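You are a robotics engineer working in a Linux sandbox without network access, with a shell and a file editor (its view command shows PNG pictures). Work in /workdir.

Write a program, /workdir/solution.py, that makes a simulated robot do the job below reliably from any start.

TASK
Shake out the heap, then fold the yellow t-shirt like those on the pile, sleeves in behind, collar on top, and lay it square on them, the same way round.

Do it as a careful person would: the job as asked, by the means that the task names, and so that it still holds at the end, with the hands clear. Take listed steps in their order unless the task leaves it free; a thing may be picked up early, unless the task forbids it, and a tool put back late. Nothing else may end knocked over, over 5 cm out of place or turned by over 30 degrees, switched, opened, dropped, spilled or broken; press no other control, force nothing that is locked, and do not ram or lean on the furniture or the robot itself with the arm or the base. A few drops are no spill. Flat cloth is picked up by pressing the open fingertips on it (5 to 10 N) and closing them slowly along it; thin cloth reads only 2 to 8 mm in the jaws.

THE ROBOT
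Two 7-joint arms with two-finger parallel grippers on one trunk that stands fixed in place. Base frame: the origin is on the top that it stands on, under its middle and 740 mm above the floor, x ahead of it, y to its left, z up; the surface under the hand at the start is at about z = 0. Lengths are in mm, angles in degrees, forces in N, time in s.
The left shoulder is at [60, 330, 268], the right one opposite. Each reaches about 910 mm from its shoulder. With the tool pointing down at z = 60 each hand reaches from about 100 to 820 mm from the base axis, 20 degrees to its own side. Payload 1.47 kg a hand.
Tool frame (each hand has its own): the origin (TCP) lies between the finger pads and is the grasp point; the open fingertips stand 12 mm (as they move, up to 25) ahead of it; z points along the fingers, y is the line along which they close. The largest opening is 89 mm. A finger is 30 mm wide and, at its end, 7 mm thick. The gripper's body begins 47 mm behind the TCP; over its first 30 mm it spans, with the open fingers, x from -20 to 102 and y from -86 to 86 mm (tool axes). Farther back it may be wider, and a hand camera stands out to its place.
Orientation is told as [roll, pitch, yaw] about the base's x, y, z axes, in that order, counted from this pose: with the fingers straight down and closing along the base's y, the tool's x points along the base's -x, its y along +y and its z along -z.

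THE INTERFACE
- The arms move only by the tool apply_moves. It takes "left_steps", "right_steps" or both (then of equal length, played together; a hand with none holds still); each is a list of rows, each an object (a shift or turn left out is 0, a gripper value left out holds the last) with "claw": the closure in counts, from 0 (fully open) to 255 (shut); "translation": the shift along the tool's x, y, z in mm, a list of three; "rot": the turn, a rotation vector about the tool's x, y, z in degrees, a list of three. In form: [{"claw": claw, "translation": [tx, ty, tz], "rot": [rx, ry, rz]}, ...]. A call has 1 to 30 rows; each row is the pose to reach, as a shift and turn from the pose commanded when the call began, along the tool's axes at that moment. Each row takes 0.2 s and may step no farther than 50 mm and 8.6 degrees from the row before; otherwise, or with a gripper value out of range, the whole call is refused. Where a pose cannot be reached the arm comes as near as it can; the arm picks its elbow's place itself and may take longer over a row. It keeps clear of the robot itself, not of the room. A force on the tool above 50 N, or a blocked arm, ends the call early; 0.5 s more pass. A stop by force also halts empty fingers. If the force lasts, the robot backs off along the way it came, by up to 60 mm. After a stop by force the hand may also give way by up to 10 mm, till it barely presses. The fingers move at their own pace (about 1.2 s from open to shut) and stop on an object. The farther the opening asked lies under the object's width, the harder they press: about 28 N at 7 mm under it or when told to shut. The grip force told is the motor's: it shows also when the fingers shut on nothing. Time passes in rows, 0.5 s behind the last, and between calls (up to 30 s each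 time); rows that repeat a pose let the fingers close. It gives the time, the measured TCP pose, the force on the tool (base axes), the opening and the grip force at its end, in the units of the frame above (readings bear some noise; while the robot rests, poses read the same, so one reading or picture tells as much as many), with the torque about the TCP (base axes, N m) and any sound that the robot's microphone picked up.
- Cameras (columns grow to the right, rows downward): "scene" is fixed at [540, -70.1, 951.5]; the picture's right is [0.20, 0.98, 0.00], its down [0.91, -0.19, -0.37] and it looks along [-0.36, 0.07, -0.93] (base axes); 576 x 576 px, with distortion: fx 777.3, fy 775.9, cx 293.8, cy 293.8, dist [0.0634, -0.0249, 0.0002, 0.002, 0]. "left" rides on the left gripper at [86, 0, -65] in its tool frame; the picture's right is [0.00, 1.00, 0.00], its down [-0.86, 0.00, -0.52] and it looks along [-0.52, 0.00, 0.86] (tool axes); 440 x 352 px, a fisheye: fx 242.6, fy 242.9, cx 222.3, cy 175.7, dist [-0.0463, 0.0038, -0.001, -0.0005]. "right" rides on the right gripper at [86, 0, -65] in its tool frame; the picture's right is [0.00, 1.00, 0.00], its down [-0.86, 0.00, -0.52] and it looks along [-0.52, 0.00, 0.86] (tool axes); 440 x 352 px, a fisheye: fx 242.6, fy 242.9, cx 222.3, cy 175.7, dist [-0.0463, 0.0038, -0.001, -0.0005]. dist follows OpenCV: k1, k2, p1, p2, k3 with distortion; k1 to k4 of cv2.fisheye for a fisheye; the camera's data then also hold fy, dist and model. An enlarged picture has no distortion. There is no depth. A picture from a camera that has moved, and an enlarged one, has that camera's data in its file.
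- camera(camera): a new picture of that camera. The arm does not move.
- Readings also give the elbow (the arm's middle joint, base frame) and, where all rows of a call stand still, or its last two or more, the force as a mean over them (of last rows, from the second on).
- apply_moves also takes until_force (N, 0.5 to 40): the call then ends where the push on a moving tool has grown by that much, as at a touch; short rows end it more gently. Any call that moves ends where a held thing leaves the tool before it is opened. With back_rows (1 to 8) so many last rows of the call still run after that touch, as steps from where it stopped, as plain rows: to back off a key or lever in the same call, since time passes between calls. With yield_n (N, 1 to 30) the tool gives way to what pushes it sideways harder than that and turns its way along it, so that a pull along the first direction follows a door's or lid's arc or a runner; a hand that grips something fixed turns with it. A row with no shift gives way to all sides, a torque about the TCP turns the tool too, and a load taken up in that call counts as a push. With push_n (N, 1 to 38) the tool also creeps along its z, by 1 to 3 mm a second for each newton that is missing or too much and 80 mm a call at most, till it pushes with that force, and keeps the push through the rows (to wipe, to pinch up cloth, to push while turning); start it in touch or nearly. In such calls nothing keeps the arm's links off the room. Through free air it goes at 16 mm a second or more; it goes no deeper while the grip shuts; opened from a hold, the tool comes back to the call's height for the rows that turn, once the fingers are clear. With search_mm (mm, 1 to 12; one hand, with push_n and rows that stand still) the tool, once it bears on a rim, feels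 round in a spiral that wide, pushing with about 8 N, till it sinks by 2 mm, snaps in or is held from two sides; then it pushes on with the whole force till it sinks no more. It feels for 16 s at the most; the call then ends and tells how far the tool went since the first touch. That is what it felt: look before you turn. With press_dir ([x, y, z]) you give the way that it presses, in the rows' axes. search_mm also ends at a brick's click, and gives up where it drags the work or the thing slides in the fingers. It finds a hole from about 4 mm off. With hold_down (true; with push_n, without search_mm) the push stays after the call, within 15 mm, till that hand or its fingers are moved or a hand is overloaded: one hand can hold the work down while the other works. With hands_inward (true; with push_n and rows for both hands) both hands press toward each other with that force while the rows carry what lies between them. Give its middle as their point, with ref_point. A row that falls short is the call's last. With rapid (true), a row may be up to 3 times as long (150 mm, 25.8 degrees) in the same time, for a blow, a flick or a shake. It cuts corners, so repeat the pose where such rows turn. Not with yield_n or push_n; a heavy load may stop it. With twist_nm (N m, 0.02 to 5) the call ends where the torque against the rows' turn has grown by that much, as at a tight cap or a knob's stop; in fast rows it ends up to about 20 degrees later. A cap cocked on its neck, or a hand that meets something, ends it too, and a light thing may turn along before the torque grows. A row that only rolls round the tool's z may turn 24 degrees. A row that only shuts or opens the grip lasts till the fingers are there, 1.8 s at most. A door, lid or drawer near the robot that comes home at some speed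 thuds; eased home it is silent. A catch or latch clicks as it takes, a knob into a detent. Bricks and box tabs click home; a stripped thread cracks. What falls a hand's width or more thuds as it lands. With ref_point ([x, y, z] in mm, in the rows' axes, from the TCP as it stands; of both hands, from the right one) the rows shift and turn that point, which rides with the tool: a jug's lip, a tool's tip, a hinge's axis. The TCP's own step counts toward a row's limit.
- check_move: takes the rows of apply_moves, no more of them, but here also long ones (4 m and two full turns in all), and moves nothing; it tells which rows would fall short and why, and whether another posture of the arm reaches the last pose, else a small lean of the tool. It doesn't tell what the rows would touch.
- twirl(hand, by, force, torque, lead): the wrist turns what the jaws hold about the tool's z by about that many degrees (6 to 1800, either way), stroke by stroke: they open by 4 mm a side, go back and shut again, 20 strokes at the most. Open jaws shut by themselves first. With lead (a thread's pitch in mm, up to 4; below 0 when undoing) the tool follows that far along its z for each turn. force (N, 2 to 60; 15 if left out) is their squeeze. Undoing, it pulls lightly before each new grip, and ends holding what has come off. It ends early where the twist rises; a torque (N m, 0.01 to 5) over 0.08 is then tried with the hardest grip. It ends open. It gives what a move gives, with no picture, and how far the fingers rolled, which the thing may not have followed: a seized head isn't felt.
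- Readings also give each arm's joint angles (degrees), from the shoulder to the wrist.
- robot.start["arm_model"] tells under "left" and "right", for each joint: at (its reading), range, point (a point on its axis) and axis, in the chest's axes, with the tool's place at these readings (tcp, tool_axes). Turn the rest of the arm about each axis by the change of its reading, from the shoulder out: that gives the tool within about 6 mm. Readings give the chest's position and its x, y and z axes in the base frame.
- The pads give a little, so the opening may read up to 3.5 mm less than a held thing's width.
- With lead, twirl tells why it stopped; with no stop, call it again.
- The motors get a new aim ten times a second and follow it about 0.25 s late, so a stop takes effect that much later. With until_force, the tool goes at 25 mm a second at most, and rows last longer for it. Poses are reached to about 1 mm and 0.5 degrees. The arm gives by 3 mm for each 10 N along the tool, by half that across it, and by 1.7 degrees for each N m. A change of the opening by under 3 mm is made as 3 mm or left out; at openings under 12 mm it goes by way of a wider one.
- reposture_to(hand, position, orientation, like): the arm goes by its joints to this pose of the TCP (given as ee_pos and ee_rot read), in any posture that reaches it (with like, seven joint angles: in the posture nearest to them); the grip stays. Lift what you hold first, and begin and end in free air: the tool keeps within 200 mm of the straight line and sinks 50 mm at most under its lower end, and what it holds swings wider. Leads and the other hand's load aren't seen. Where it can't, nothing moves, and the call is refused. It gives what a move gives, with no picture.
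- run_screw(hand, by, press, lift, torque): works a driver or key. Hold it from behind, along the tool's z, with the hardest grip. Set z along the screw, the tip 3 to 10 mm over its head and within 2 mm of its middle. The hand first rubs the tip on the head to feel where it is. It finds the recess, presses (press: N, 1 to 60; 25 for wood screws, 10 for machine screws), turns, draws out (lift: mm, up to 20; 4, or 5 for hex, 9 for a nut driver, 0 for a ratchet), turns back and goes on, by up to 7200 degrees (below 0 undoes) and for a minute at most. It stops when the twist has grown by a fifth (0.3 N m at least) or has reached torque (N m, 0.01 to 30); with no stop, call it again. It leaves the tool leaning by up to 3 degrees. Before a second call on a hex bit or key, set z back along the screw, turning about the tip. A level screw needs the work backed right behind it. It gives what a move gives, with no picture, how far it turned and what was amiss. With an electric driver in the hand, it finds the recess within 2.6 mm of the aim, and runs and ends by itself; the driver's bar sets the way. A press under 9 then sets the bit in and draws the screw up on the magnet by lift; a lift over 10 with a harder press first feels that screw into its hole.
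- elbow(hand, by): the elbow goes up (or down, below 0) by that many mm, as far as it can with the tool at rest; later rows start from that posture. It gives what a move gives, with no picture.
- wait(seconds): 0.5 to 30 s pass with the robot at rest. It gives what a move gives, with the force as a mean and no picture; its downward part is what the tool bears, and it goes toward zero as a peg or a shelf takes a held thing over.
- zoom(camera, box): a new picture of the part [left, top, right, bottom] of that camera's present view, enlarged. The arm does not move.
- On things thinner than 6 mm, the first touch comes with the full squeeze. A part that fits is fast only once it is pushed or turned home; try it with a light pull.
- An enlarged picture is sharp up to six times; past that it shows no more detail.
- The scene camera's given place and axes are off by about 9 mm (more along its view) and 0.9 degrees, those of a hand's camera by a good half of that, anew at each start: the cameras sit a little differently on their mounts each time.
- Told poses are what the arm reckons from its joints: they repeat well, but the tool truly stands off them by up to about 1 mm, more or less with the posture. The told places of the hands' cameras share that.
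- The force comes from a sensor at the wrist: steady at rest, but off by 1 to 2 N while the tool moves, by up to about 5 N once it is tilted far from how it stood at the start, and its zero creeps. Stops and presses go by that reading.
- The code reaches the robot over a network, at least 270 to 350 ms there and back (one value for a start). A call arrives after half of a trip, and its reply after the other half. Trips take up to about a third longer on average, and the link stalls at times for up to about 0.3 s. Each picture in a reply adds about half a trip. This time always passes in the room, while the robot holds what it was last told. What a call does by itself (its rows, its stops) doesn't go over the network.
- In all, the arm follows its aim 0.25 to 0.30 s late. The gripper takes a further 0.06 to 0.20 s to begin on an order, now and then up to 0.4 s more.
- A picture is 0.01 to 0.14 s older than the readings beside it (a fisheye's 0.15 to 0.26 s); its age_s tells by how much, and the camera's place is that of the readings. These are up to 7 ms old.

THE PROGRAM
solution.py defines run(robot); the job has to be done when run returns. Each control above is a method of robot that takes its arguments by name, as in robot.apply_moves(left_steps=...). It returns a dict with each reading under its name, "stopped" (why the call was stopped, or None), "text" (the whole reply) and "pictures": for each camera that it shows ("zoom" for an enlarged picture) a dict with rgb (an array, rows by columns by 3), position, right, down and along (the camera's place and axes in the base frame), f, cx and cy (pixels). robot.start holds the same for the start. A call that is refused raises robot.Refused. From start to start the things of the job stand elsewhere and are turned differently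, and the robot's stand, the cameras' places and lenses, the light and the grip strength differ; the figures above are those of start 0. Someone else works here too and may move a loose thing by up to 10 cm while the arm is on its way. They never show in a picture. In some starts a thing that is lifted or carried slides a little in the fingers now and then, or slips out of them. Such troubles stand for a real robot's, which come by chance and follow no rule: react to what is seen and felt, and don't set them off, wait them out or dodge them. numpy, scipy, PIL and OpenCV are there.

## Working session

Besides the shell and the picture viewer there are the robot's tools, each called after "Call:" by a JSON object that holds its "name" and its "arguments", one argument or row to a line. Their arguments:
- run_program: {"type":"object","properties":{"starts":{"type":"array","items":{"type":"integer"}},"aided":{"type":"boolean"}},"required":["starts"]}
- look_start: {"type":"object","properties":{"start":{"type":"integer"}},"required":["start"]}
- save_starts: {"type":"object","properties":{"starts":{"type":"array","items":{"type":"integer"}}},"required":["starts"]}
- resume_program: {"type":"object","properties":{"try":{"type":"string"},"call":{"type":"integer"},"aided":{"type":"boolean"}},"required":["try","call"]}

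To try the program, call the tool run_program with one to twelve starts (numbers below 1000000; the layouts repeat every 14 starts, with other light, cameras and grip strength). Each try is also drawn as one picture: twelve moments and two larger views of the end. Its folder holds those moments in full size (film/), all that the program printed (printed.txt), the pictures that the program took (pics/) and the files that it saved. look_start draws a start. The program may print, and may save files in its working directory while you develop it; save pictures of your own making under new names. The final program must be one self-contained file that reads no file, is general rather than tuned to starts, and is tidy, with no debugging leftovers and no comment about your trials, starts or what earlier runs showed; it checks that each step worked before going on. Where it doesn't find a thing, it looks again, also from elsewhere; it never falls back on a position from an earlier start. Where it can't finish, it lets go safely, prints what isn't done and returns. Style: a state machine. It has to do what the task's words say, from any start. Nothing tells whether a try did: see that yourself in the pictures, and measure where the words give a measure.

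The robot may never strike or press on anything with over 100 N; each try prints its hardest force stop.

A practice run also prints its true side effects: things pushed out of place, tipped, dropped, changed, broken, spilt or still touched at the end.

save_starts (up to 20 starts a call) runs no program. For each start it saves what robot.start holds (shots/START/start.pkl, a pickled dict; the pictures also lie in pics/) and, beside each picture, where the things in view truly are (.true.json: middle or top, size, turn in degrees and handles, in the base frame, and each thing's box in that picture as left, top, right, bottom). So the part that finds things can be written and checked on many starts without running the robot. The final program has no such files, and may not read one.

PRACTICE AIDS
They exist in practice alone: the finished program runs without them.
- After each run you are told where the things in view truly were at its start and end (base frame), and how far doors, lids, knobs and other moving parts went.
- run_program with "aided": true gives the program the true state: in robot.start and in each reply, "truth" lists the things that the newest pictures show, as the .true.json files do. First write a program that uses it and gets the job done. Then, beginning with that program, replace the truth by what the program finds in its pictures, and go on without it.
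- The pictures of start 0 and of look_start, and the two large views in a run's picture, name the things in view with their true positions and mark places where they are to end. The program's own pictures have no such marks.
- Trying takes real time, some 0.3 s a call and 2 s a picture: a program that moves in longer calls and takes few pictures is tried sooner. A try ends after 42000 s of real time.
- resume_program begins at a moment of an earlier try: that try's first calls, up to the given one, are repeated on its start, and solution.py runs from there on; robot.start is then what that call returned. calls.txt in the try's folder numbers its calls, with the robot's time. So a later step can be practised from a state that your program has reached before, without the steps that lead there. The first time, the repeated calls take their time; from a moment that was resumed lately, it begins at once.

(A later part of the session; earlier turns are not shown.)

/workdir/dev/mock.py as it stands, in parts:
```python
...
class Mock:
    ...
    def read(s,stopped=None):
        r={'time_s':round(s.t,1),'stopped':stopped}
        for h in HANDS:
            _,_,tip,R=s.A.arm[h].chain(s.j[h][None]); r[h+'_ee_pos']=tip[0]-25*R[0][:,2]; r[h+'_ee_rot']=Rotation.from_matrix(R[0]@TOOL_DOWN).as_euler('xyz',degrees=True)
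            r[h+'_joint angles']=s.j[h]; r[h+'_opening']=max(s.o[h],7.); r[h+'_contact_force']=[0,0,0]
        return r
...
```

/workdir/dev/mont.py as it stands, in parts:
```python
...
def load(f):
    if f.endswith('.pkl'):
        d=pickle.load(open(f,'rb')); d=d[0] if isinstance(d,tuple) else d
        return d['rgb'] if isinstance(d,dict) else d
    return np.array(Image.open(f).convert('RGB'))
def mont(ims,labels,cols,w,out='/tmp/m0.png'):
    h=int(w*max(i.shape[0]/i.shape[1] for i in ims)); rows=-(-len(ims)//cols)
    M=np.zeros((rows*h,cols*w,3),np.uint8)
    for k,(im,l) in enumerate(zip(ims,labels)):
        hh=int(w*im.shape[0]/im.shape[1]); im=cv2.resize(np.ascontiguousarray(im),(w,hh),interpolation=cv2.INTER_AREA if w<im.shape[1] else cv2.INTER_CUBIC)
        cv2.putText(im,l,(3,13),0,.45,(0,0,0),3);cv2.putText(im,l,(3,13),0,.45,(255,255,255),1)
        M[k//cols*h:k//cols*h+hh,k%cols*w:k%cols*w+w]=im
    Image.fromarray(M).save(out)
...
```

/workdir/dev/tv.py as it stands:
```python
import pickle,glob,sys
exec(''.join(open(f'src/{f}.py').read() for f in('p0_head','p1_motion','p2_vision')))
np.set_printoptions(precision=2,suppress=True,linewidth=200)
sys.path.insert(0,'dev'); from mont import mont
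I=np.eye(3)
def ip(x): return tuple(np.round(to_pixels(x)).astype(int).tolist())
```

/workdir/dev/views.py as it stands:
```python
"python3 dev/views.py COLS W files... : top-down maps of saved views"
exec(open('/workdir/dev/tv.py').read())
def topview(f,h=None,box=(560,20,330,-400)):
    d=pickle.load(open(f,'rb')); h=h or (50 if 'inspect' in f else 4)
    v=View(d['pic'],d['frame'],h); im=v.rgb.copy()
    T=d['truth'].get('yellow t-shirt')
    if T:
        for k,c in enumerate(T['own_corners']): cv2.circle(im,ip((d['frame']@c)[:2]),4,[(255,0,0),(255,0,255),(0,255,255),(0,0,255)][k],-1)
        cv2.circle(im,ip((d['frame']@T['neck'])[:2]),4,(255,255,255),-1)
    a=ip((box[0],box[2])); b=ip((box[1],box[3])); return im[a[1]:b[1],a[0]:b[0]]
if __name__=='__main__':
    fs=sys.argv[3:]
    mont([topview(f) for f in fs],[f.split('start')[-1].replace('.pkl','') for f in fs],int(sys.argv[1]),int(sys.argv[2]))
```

```bash
cd /workdir && for r in runs/024_start{155,156,157,161} runs/028_start{171,172,174,177,180,175,176,179,189}; do echo $r; awk '/== carry/{f=1} /== inspect/{f=0} f' $r/log.txt | grep "grips\|plan worst\|own" | tail -n +3 | cut -c1-130; done
```

```text
runs/024_start155
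   grips {'l': ([187.0, 38.0], 180), 'r': ([341.0, 37.0], 180)} 
      own [[321, 248, 2], [229, 237, 2], [216, 147, 4], [330, 85, 19]] [278.0, 221.0, 2.0]
      plan worst 16 now 23 elbow err 6 4 lean [ 12.  -0. 180.] [-12.   0. 180.]
      own [[346, -219, 81], [291, -99, 80], [258, -129, 145], [341, -216, 207]] [285.0, -181.0, 72.0]
      own [[217, -547, 76], [235, -422, 84], [197, -430, 141], [219, -543, 203]] [187.0, -482.0, 73.0]
      plan worst 18 now 37 elbow err 2 2 lean [  5. -25.  87.] [-8.  8. 87.]
      plan worst 11 now 46 elbow err 2 1 lean [  6. -34.  87.] [-8.  0. 87.]
runs/024_start156
   grips {'l': ([174.0, 34.0], 178), 'r': ([334.0, 29.0], 178)} 
      own [[322, 214, 23], [226, 197, 23], [215, 137, 5], [318, 85, 22]] [261.0, 218.0, 2.0]
      plan worst 17 now 25 elbow err 5 5 lean [  8.  -0. 178.] [-12.   0. 178.]
      own [[354, -166, 82], [282, -80, 109], [249, -108, 151], [335, -167, 216]] [287.0, -131.0, 69.0]
      own [[256, -506, 75], [266, -383, 111], [217, -388, 149], [251, -489, 210]] [220.0, -427.0, 67.0]
      plan worst 22 now 32 elbow err 2 5 lean [  4. -16.  90.] [-8.  8. 90.]
      plan worst 8 now 38 elbow err 1 0 lean [  4. -25.  90.] [-8.  0. 90.]
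runs/024_start157
   grips {'l': ([178.0, 86.0], 179), 'r': ([333.0, 84.0], 179)} 
      own [[295, 278, 7], [199, 267, 11], [212, 178, 5], [327, 156, 22]] [251.0, 264.0, 2.0]
      plan worst 18 now 24 elbow err 7 4 lean [ 12.  -0. 179.] [-12.   0. 179.]
      own [[340, -100, 80], [279, -2, 84], [255, -43, 159], [336, -115, 203]] [292.0, -73.0, 74.0]
      own [[260, -396, 79], [266, -265, 79], [225, -294, 158], [252, -405, 201]] [232.0, -344.0, 74.0]
      plan worst 21 now 24 elbow err 0 1 lean [ 0. -8. 90.] [-16.  12.  90.]
      plan worst 8 now 31 elbow err 1 1 lean [ -3. -18.  90.] [-8.  8. 90.]
runs/024_start161
   grips {'l': ([153.0, 35.0], 180), 'r': ([305.0, 36.0], 180)} 
      own [[296, 233, 2], [179, 222, 6], [192, 142, 5], [340, 109, 19]] [233.0, 217.0, 2.0]
      plan worst 16 now 23 elbow err 7 9 lean [ 12.   0. 180.] [-12.  -0. 180.]
      own [[326, -269, 69], [241, -141, 79], [225, -182, 135], [329, -299, 153]] [241.0, -218.0, 61.0]
      own [[233, -660, 72], [197, -506, 89], [165, -528, 144], [208, -687, 154]] [156.0, -558.0, 72.0]
      plan worst 18 now 48 elbow err 1 5 lean [  6. -41.  97.] [ 0.  0. 97.]
      plan worst 4 now 51 elbow err 3 3 lean [ -5. -42.  97.] [-8. -8. 97.]
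runs/028_start171
   grips {'l': ([169.0, 91.0], 181), 'r': ([323.0, 93.0], 181)} 
      own [[277, 284, 5], [168, 284, 16], [196, 190, 4], [309, 163, 21]] [247.0, 280.0, 2.0]
      plan worst 15 now 19 elbow err 8 7 lean [ 12.   0. 181.] [-12.  -0. 181.]
      own [[318, -93, 83], [269, 13, 90], [240, -36, 157], [325, -108, 197]] [272.0, -71.0, 66.0]
      own [[256, -386, 82], [268, -262, 86], [226, -291, 155], [252, -403, 197]] [226.0, -342.0, 67.0]
      plan worst 19 now 25 elbow err 1 5 lean [ 0. -8. 90.] [-17.  12.  90.]
      plan worst 9 now 31 elbow err 4 1 lean [ -2. -18.  90.] [-8.  8. 90.]
runs/028_start172
   grips {'l': ([175.0, 97.0], 184), 'r': ([324.0, 108.0], 184)} 
      own [[263, 299, 2], [199, 301, 2], [214, 191, 5], [318, 172, 21]] [236.0, 277.0, 2.0]
      plan worst 13 now 21 elbow err 6 5 lean [  8.   1. 184.] [-16.  -1. 184.]
      own [[311, -87, 83], [271, -3, 78], [243, -38, 163], [340, -99, 174]] [266.0, -55.0, 76.0]
      own [[259, -383, 82], [271, -280, 77], [227, -301, 162], [272, -411, 171]] [233.0, -329.0, 74.0]
      plan worst 15 now 22 elbow err 2 3 lean [ 8. -8. 97.] [-13.  10.  97.]
      plan worst 10 now 21 elbow err 3 1 lean [ -4. -23.  97.] [-8.  0. 97.]
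runs/028_start174
   grips {'l': ([172.0, 53.0], 183), 'r': ([317.0, 62.0], 183)} 
      own [[267, 255, 3], [189, 254, 8], [215, 141, 5], [317, 133, 21]] [236.0, 238.0, 2.0]
      plan worst 13 now 25 elbow err 7 6 lean [ 12.   1. 183.] [-16.  -1. 183.]
      own [[339, -144, 87], [290, -54, 82], [259, -107, 174], [348, -170, 205]] [292.0, -127.0, 77.0]
      own [[271, -492, 85], [294, -380, 83], [239, -403, 177], [269, -515, 202]] [243.0, -437.0, 78.0]
      plan worst 18 now 23 elbow err 2 1 lean [  6. -19.  85.] [ 0.  8. 85.]
      plan worst 8 now 32 elbow err 2 0 lean [  5. -28.  85.] [-8.  0. 85.]
runs/028_start177
   grips {'l': ([183.0, 35.0], 185), 'r': ([336.0, 48.0], 185)} 
      own [[319, 231, 10], [193, 230, 15], [214, 138, 5], [330, 113, 24]] [246.0, 227.0, 2.0]
      plan worst 14 now 25 elbow err 7 5 lean [ 12.   1. 185.] [-12.  -1. 185.]
      own [[366, -169, 93], [288, -60, 77], [255, -107, 149], [348, -172, 206]] [297.0, -128.0, 64.0]
      own [[268, -506, 93], [278, -373, 75], [222, -394, 146], [262, -501, 207]] [234.0, -439.0, 63.0]
      plan worst 19 now 30 elbow err 2 4 lean [  5. -18.  91.] [-8.  8. 91.]
      plan worst 12 now 36 elbow err 4 0 lean [  4. -26.  91.] [-8.  0. 91.]
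runs/028_start180
   grips {'l': ([177.0, 86.0], 183), 'r': ([331.0, 94.0], 183)} 
      own [[299, 292, 3], [210, 275, 5], [207, 196, 5], [321, 180, 22]] [255.0, 275.0, 2.0]
      plan worst 15 now 25 elbow err 9 5 lean [ 12.   1. 183.] [-12.  -1. 183.]
      own [[378, -108, 74], [300, -1, 85], [283, -32, 148], [366, -111, 155]] [316.0, -72.0, 70.0]
      own [[287, -410, 72], [314, -266, 85], [279, -287, 148], [286, -406, 153]] [274.0, -340.0, 70.0]
      plan worst 19 now 22 elbow err 2 6 lean [17. -9. 83.] [-8.  8. 83.]
      plan worst 16 now 33 elbow err 4 1 lean [  2. -24.  83.] [-8.  0. 83.]
runs/028_start175
   grips {'l': ([148.0, 42.0], 182), 'r': ([303.0, 47.0], 182)} 
      own [[264, 245, 7], [176, 236, 13], [188, 140, 5], [293, 124, 23]] [213.0, 231.0, 2.0]
      plan worst 16 now 27 elbow err 7 4 lean [ 12.   0. 182.] [-12.  -0. 182.]
      own [[319, -210, 82], [245, -117, 93], [224, -163, 162], [315, -217, 186]] [249.0, -179.0, 70.0]
      own [[263, -645, 80], [246, -514, 107], [197, -526, 175], [257, -639, 181]] [205.0, -551.0, 80.0]
      plan worst 20 now 59 elbow err 4 5 lean [  8. -42.  97.] [ 0.  0. 97.]
      plan worst 5 now 59 elbow err 3 5 lean [ -5. -43.  97.] [-8. -8. 97.]
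runs/028_start176
   grips {'l': ([142.0, 48.0], 180), 'r': ([289.0, 50.0], 180)} 
      own [[237, 254, 2], [170, 249, 13], [185, 144, 5], [291, 111, 20]] [217.0, 233.0, 2.0]
      plan worst 12 now 25 elbow err 4 6 lean [ 12.   0. 180.] [-16.  -0. 180.]
      own [[282, -230, 79], [250, -150, 82], [223, -190, 160], [294, -260, 201]] [243.0, -219.0, 72.0]
      own [[174, -640, 76], [179, -525, 93], [136, -549, 167], [174, -665, 199]] [137.0, -581.0, 81.0]
      plan worst 20 now 31 elbow err 1 3 lean [  5. -45.  88.] [ 0.  0. 88.]
      plan worst 10 now 29 elbow err 5 1 lean [  7. -59.  88.] [-8.  0. 88.]
runs/028_start179
   grips {'l': ([159.0, 47.0], 183), 'r': ([307.0, 54.0], 183)} 
      own [[247, 239, 6], [176, 236, 5], [190, 141, 5], [301, 161, 18]] [216.0, 232.0, 2.0]
      plan worst 11 now 29 elbow err 7 5 lean [ 12.   1. 183.] [-16.  -1. 183.]
      own [[316, -250, 68], [258, -154, 79], [231, -178, 160], [316, -259, 131]] [249.0, -194.0, 63.0]
      own [[214, -676, 70], [176, -553, 96], [150, -541, 170], [197, -674, 130]] [137.0, -562.0, 70.0]
      plan worst 17 now 37 elbow err 18 2 lean [  6. -45.  95.] [ 0.  0. 95.]
      plan worst 8 now 61 elbow err 31 3 lean [ -1. -47.  95.] [-8. -8. 95.]
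runs/028_start189
   grips {'l': ([152.0, 48.0], 180), 'r': ([313.0, 47.0], 180)} 
      own [[282, 242, 5], [158, 243, 13], [194, 135, 5], [316, 122, 21]] [220.0, 229.0, 2.0]
      plan worst 18 now 25 elbow err 8 5 lean [  8.  -0. 180.] [-12.   0. 180.]
      own [[322, -228, 80], [241, -84, 87], [227, -155, 167], [328, -232, 190]] [254.0, -176.0, 75.0]
      own [[221, -652, 80], [219, -486, 99], [167, -523, 177], [225, -653, 185]] [174.0, -548.0, 84.0]
      plan worst 18 now 51 elbow err 1 0 lean [  6. -41.  97.] [ 0.  0. 97.]
      plan worst 7 now 56 elbow err 2 1 lean [ -5. -42.  97.] [-8. -8. 97.]
```

```bash
cd /workdir && for r in runs/024_start{155,156,157,161} runs/028_start{169,171,172,174,177,180,175,176,179,189}; do echo $r; grep -B3 -A12 "== fold_far" $r/log.txt | grep "cross\|grips" | cut -c1-130; grep -A20 "== fold_far" $r/log.txt | grep "cross"| cut -c1-130;  done; python3 - <<'E'
import sys,glob,cv2; sys.path.insert(0,'dev'); from mont import mont
exec(open('dev/views.py').read().split("if __name__")[0])
ims=[];n=[]
for r in ['169','171','172','174','177','180']:
    fs=sorted(glob.glob(f'runs/028_start{r}/v*.pkl'))
    i=[k for k,f in enumerate(fs) if pickle.load(open(f,'rb'))['mem']['stage']==4][0]
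    for f in fs[i-2:i+2]:
        ims.append(topview(f,box=(540,100,320,-280))); n.append(f[14:])
mont(ims,n,4,400)
E
```

```text
runs/024_start155
   cross w 277 300 len 485 hemskew 0.2 taper 3.2 rough 4/1/1 beyond 62 ang -3.6 near 160 collar 117 line 160 errs [6, 2]
   grips {'l': ([497.0, 116.0], 176), 'r': ([410.0, -241.0], 266)} u 40
   cross w 205 218 len 483 hemskew 5.6 taper 1.8 rough 4/2/5 beyond 3 ang -1.1 near 160 collar 118 line 160 errs [6, 2]
runs/024_start156
   cross w 274 298 len 485 hemskew 0.7 taper 3.3 rough 10/2/1 beyond 86 ang -4.3 near 145 collar 116 line 160 errs [2, 4]
   grips {'l': ([488.0, 110.0], 176), 'r': ([389.0, -240.0], 266)} u 46
   cross w 208 225 len 483 hemskew 3.1 taper 2.5 rough 7/4/1 beyond 4 ang -0.7 near 148 collar 118 line 160 errs [2, 4]
   cross w 208 225 len 483 hemskew 3.1 taper 2.5 rough 7/4/1 beyond 4 ang -0.7 near 148 collar 118 line 160 errs [2, 4]
runs/024_start157
   cross w 289 290 len 486 hemskew 0.0 taper 0.2 rough 4/1/1 beyond 86 ang 0.4 near 154 collar 105 line 160 errs [-2, 8]
   grips {'l': ([483.0, 181.0], 180), 'r': ([419.0, -184.0], 270)} u 41
   cross w 208 209 len 485 hemskew 0.4 taper 0.1 rough 4/5/2 beyond 3 ang 1.1 near 156 collar 108 line 160 errs [-2, 8]
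   cross w 208 209 len 485 hemskew 0.4 taper 0.1 rough 4/5/2 beyond 3 ang 1.1 near 156 collar 108 line 160 errs [-2, 8]
runs/024_start161
   cross w 268 292 len 485 hemskew 0.0 taper 3.3 rough 7/1/1 beyond 60 ang -3.8 near 120 collar 112 line 130 errs [-2, 1]
   grips {'l': ([445.0, 116.0], 176), 'r': ([359.0, -243.0], 266)} u 35
   cross w 211 221 len 484 hemskew 5.2 taper 1.4 rough 8/9/5 beyond 10 ang -0.2 near 121 collar 113 line 130 errs [-2, 1]
   cross w 211 221 len 484 hemskew 5.2 taper 1.4 rough 8/9/5 beyond 10 ang -0.2 near 121 collar 113 line 130 errs [-2, 1]
runs/028_start169
   cross w 282 291 len 485 hemskew 0.5 taper 1.3 rough 5/3/1 beyond 92 ang 2.8 near 143 collar 104 line 175 errs [-2, 2]
   grips {'l': ([460.0, 157.0], 183), 'r': ([416.0, -205.0], 273)} u 37
   cross w 205 196 len 483 hemskew 1.2 taper 1.2 rough 6/4/6 beyond 3 ang 5.4 near 144 collar 107 line 175 errs [-2, 2]
   cross w 205 196 len 483 hemskew 1.2 taper 1.2 rough 6/4/6 beyond 3 ang 5.4 near 144 collar 107 line 175 errs [-2, 2]
runs/028_start171
   cross w 284 292 len 489 hemskew 0.7 taper 1.1 rough 3/1/1 beyond 94 ang 2.3 near 153 collar 109 line 175 errs [2, -1]
   grips {'l': ([478.0, 193.0], 182), 'r': ([422.0, -173.0], 272)} u 44
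   cross w 202 207 len 484 hemskew 0.1 taper 0.7 rough 4/2/3 beyond 2 ang 4.1 near 155 collar 110 line 175 errs [2, -1]
   cross w 202 207 len 484 hemskew 0.1 taper 0.7 rough 4/2/3 beyond 2 ang 4.1 near 155 collar 110 line 175 errs [2, -1]
runs/028_start172
   cross w 287 285 len 491 hemskew 0.3 taper 0.3 rough 4/1/1 beyond 98 ang 3.6 near 154 collar 100 line 175 errs [-8, 4]
   grips {'l': ([471.0, 209.0], 184), 'r': ([425.0, -164.0], 274)} u 44
   cross w 199 212 len 488 hemskew 1.9 taper 1.8 rough 3/3/2 beyond 3 ang 3.1 near 157 collar 101 line 175 errs [-8, 4]
   cross w 199 212 len 488 hemskew 1.9 taper 1.8 rough 3/3/2 beyond 3 ang 3.1 near 157 collar 101 line 175 errs [-8, 4]
runs/028_start174
   cross w 284 288 len 485 hemskew 0.3 taper 0.5 rough 6/1/1 beyond 96 ang 3.7 near 149 collar 105 line 175 errs [-1, 6]
   grips {'l': ([465.0, 164.0], 184), 'r': ([422.0, -204.0], 274)} u 40
   cross w 200 211 len 482 hemskew 1.2 taper 1.6 rough 7/3/1 beyond 4 ang 4.2 near 151 collar 106 line 175 errs [-1, 6]
   cross w 200 211 len 482 hemskew 1.2 taper 1.6 rough 7/3/1 beyond 4 ang 4.2 near 151 collar 106 line 175 errs [-1, 6]
runs/028_start177
   cross w 280 287 len 479 hemskew 1.4 taper 0.9 rough 6/4/1 beyond 90 ang 2.0 near 154 collar 103 line 175 errs [1, -3]
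   grips {'l': ([471.0, 143.0], 182), 'r': ([418.0, -209.0], 272)} u 39
   cross w 214 213 len 481 hemskew 0.2 taper 0.2 rough 6/3/1 beyond 3 ang 3.2 near 155 collar 103 line 175 errs [1, -3]
   cross w 214 213 len 481 hemskew 0.2 taper 0.2 rough 6/3/1 beyond 3 ang 3.2 near 155 collar 103 line 175 errs [1, -3]
runs/028_start180
   cross w 278 293 len 485 hemskew 0.8 taper 2.2 rough 4/0/1 beyond 86 ang 0.0 near 155 collar 114 line 175 errs [-1, 2]
   grips {'l': ([492.0, 176.0], 180), 'r': ([414.0, -180.0], 270)} u 53
   cross w 206 216 len 485 hemskew 0.9 taper 1.3 rough 4/2/2 beyond 4 ang 1.8 near 156 collar 113 line 175 errs [-1, 2]
   cross w 206 216 len 485 hemskew 0.9 taper 1.3 rough 4/2/2 beyond 4 ang 1.8 near 156 collar 113 line 175 errs [-1, 2]
runs/028_start175
   cross w 289 293 len 485 hemskew 0.8 taper 0.6 rough 7/2/1 beyond 67 ang 2.5 near 120 collar 107 line 149 errs [3, 4]
   grips {'l': ([445.0, 148.0], 182), 'r': ([394.0, -213.0], 272)} u 40
   cross w 213 214 len 484 hemskew 2.2 taper 0.1 rough 8/3/3 beyond 2 ang 3.8 near 123 collar 107 line 149 errs [3, 4]
   cross w 213 214 len 484 hemskew 2.2 taper 0.1 rough 8/3/3 beyond 2 ang 3.8 near 123 collar 107 line 149 errs [3, 4]
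runs/028_start176
   cross w 280 290 len 490 hemskew 0.8 taper 1.4 rough 9/3/1 beyond 71 ang 1.4 near 117 collar 111 line 147 errs [-2, 3]
   grips {'l': ([444.0, 134.0], 181), 'r': ([379.0, -222.0], 271)} u 44
   cross w 196 203 len 487 hemskew 1.7 taper 1.0 rough 9/7/4 beyond 3 ang 3.0 near 119 collar 110 line 147 errs [-2, 3]
   cross w 196 203 len 487 hemskew 1.7 taper 1.0 rough 9/7/4 beyond 3 ang 3.0 near 119 collar 110 line 147 errs [-2, 3]
runs/028_start179
   cross w 277 283 len 491 hemskew 0.2 taper 0.8 rough 7/1/1 beyond 58 ang 2.1 near 131 collar 104 line 149 errs [-5, 2]
   grips {'l': ([447.0, 148.0], 182), 'r': ([394.0, -218.0], 272)} u 40
   cross w 193 201 len 484 hemskew 0.9 taper 1.1 rough 7/3/1 beyond 2 ang 3.4 near 134 collar 104 line 149 errs [-5, 2]
   cross w 193 201 len 484 hemskew 0.9 taper 1.1 rough 7/3/1 beyond 2 ang 3.4 near 134 collar 104 line 149 errs [-5, 2]
runs/028_start189
   cross w 286 297 len 483 hemskew 1.9 taper 1.6 rough 10/1/1 beyond 58 ang 0.5 near 123 collar 103 line 147 errs [2, 7]
   grips {'l': ([441.0, 145.0], 180), 'r': ([391.0, -212.0], 270)} u 28
   cross w 214 218 len 484 hemskew 0.6 taper 0.7 rough 11/4/3 beyond 4 ang 1.8 near 123 collar 104 line 147 errs [2, 7]
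   cross w 214 218 len 484 hemskew 0.6 taper 0.7 rough 11/4/3 beyond 4 ang 1.8 near 123 collar 104 line 147 errs [2, 7]
```

View /tmp/m0.png

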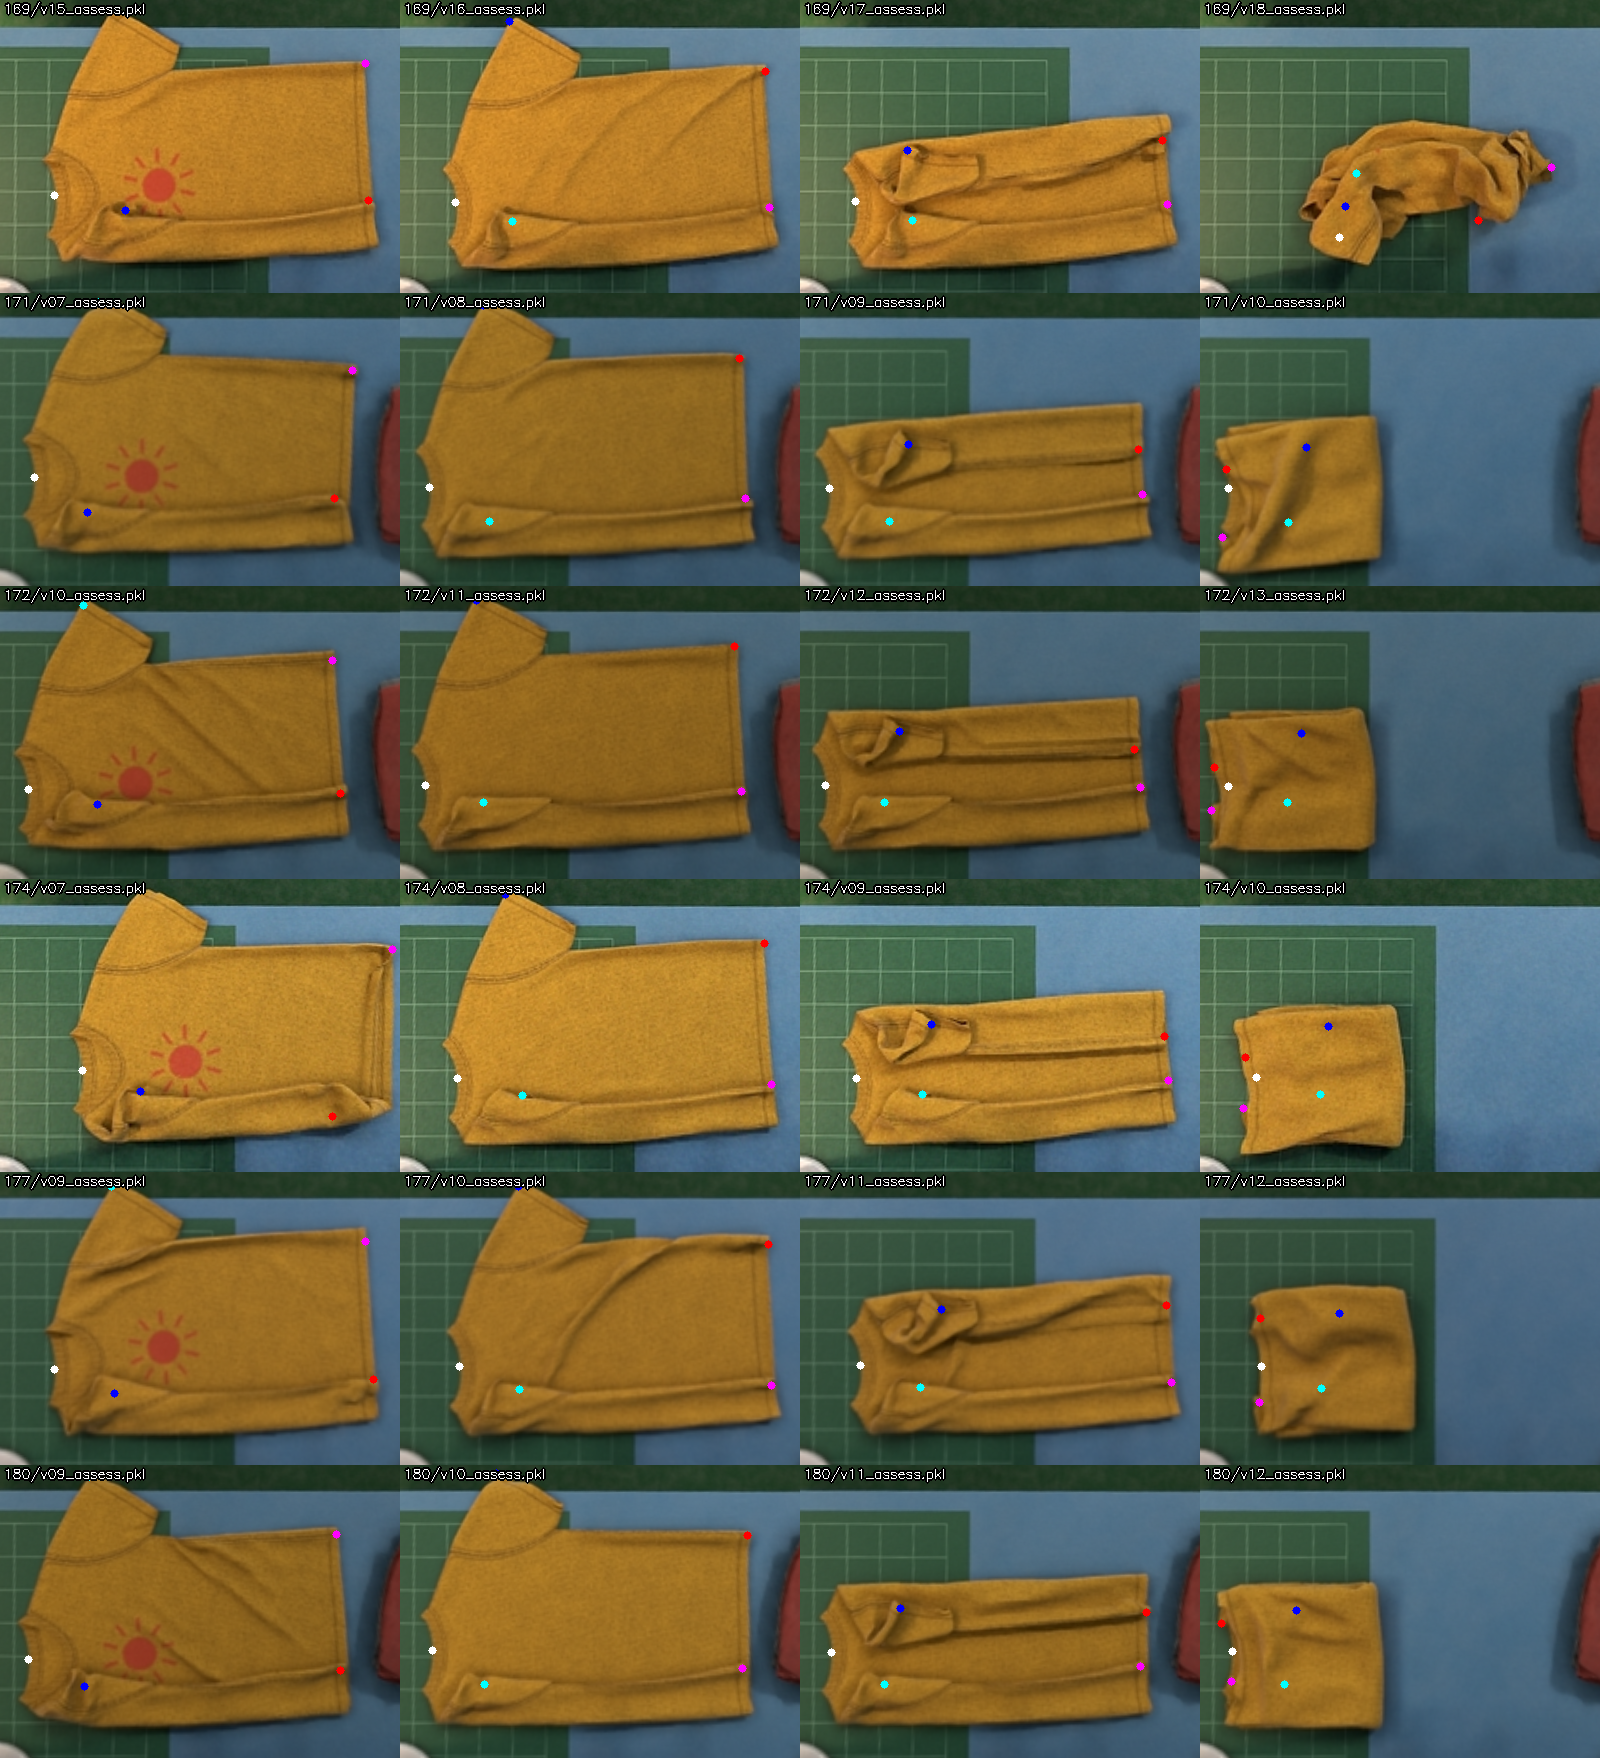

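```bash
cd /workdir && tail -24 runs/028_start169/log.txt | cut -c1-170; python3 - <<'E'
import json,glob,pickle,numpy as np
seen={}
for f in sorted(glob.glob('runs/028_start175/v*.pkl')):
    seen.update(pickle.load(open(f,'rb'))['truth'])
for k,v in seen.items():
    print(k,{a:b for a,b in v.items() if a!='name'})
E
grep -n "" runs/028_start175/calls.txt | sed -n 104,112p | cut -c1-100; grep "carry" runs/028_start{175,179,189,176,174,171}/log.txt | grep pic | cut -c1-70; nproc
```

```text
   #118 t=388.9 [2985] repos l [285, -11, 467] F[0, 0, 0] o88.8 r [477, -390, 354] F[0, 0, 0] o88.4  
   #119 pic v17_assess ([[333, -219, 8], [237, -228, 8], [208, 154, 5], [313, 163, 22]], [235.0, 241.0, 2.0], 0.51, 44.0)
   shape 4 93894 [244.4   4.2] [210.8 491.8] fill 0.91 print 0 [0.26, 0.29, 0.33, 0.37]
   cross w 205 196 len 483 hemskew 1.2 taper 1.2 rough 6/4/6 beyond 3 ang 5.4 near 144 collar 107 line 175 errs [-2, 2]
== turn_over
   grips {'l': ([314.0, 212.0], 186), 'r': ([340.0, -207.0], 276)} 
   #120 t=397.3 [3018] apply l [313, 214, 28] F[0, 0, 11] o5.2 r [348, -202, 29] F[3, 0, 10] o4.8  
      plan worst 30 now 49 elbow err 4 2 lean [ -0.  -0. 186.] [  0.  -0. 276.]
   #121 t=400.5 [3053] apply l [441, 144, 464] F[0, -1, 0] o3.3 r [444, -186, 465] F[0, 0, 0] o4.8  
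      plan worst 30 now 153 elbow err 2 2 lean [  0.   0. 180.] [  0.   0. 270.]
== lay_and_fold_near_side
   #122 t=403.9 [3086] apply l [440, 209, 463] F[0, -4, 0] o3.3 r [444, -250, 464] F[0, 3, -1] o4.8  
lay_and_fold_near_side: the cloth did not come taut
== let_go
   #123 t=408.8 [3135] apply l [241, 86, 105] F[0, 0, 0] o3.3 r [244, -133, 104] F[0, 0, 0] o4.8  
      plan worst 29 now 42 elbow err 5 1 lean [  0.   0. 180.] [  0.   0. 270.]
   #124 t=410.9 [3153] apply l [241, 87, 200] F[0, 0, 0] o40.0 r [248, -133, 199] F[0, 0, 0] o40.7  
      plan worst 30 now 37 elbow err 3 2 lean [  0.   0. 180.] [ -8.   0. 270.]
== assess
   #125 t=414.5 [3161] apply l [287, -13, 466] F[0, 0, 0] o88.8 r [477, -391, 354] F[0, 0, 0] o88.8  
      plan worst 30 now 136 elbow err 2 1 lean [ 15.   0. 180.] [  0.   0. 180.]
   #126 pic v18_assess ([[211, -95, 2], [292, -203, 2], [280, 90, 1], [229, 105, 20]], [183.0, 113.0, 32.0], 0.26, 88.0)
   shape 0 48638 [271.7 -10.9] [195.3 378.1] fill 0.66 print 13 [0.27, 0.32, 0.33, 0.35]
Not done: dev time limit.
yellow t-shirt {'centre': [192.0, -574.0, 57.0], 'corners': [[271.0, -460.0, 66.0], [48.0, -499.0, 47.0], [78.0, -691.0, 51.0], [295.0, -647.0, 75.0]], 'top_z': 88.0, 'own_corners': [[150.0, -702.0, 15.0], [98.0, -543.0, 45.0], [131.0, -537.0, 72.0], [180.0, -656.0, 51.0]], 'lies_open': 0.29, 'neck': [50.0, -593.0, 41.0]}
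folded red t-shirt {'centre': [172.0, -570.0, 31.0], 'size': [215.0, 244.0, 21.0], 'yaw': 98.0, 'tilt': 0, 'foot_top_z': [21.0, 41.0]}
white sample pot {'centre': [387.0, 445.0, 20.0], 'size': [52.0, 52.0, 40.0], 'yaw': 90.0, 'tilt': 0, 'foot_top_z': [0.0, 40.0]}
folded grey t-shirt {'centre': [172.0, -578.0, 10.0], 'size': [215.0, 244.0, 21.0], 'yaw': 95.0, 'tilt': 0, 'foot_top_z': [-2.0, 22.0]}
red sample pot {'centre': [302.0, 445.0, 20.0], 'size': [52.0, 52.0, 40.0], 'yaw': 90.0, 'tilt': 0, 'foot_top_z': [0.0, 40.0]}
green sample pot {'centre': [302.0, 535.0, 20.0], 'size': [52.0, 52.0, 40.0], 'yaw': 90.0, 'tilt': 0, 'foot_top_z': [0.0, 40.0]}
black thumb nut {'centre': [382.0, -727.0, 7.0], 'size': [25.0, 24.0, 14.0], 'yaw': 0.0, 'tilt': 0, 'foot_top_z': [0.0, 14.0]}
orange sample pot {'centre': [382.0, 625.0, 20.0], 'size': [52.0, 52.0, 40.0], 'yaw': 90.0, 'tilt': 0, 'foot_top_z': [0.0, 40.0]}
104:104 341.3 s zoom
105:105 345.4 s apply_moves
106:106 345.7 s zoom
107:107 349.0 s apply_moves
108:108 349.4 s zoom
109:109 363.8 s apply_moves
110:110 364.1 s camera
111:111 369.7 s apply_moves
112:112 370.0 s camera
runs/028_start175/log.txt:   #106 pic v15_carry ([[267, 246, 7], [179,
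runs/028_start175/log.txt:   #108 pic v16_carry ([[267, 246, 7], [179,
runs/028_start179/log.txt:   #110 pic v15_carry ([[251, 242, 5], [180,
runs/028_start179/log.txt:   #112 pic v16_carry ([[251, 242, 5], [180,
runs/028_start189/log.txt:   #105 pic v13_carry ([[283, 243, 5], [160,
runs/028_start189/log.txt:   #107 pic v14_carry ([[283, 243, 5], [160,
runs/028_start176/log.txt:   #102 pic v14_carry ([[239, 254, 2], [169,
runs/028_start176/log.txt:   #104 pic v15_carry ([[239, 254, 2], [169,
runs/028_start174/log.txt:   #81 pic v11_carry ([[270, 256, 2], [194, 
runs/028_start174/log.txt:   #83 pic v12_carry ([[270, 256, 2], [194, 
runs/028_start171/log.txt:   #81 pic v11_carry ([[274, 284, 5], [171, 
runs/028_start171/log.txt:   #83 pic v12_carry ([[274, 284, 5], [171, 
2
```

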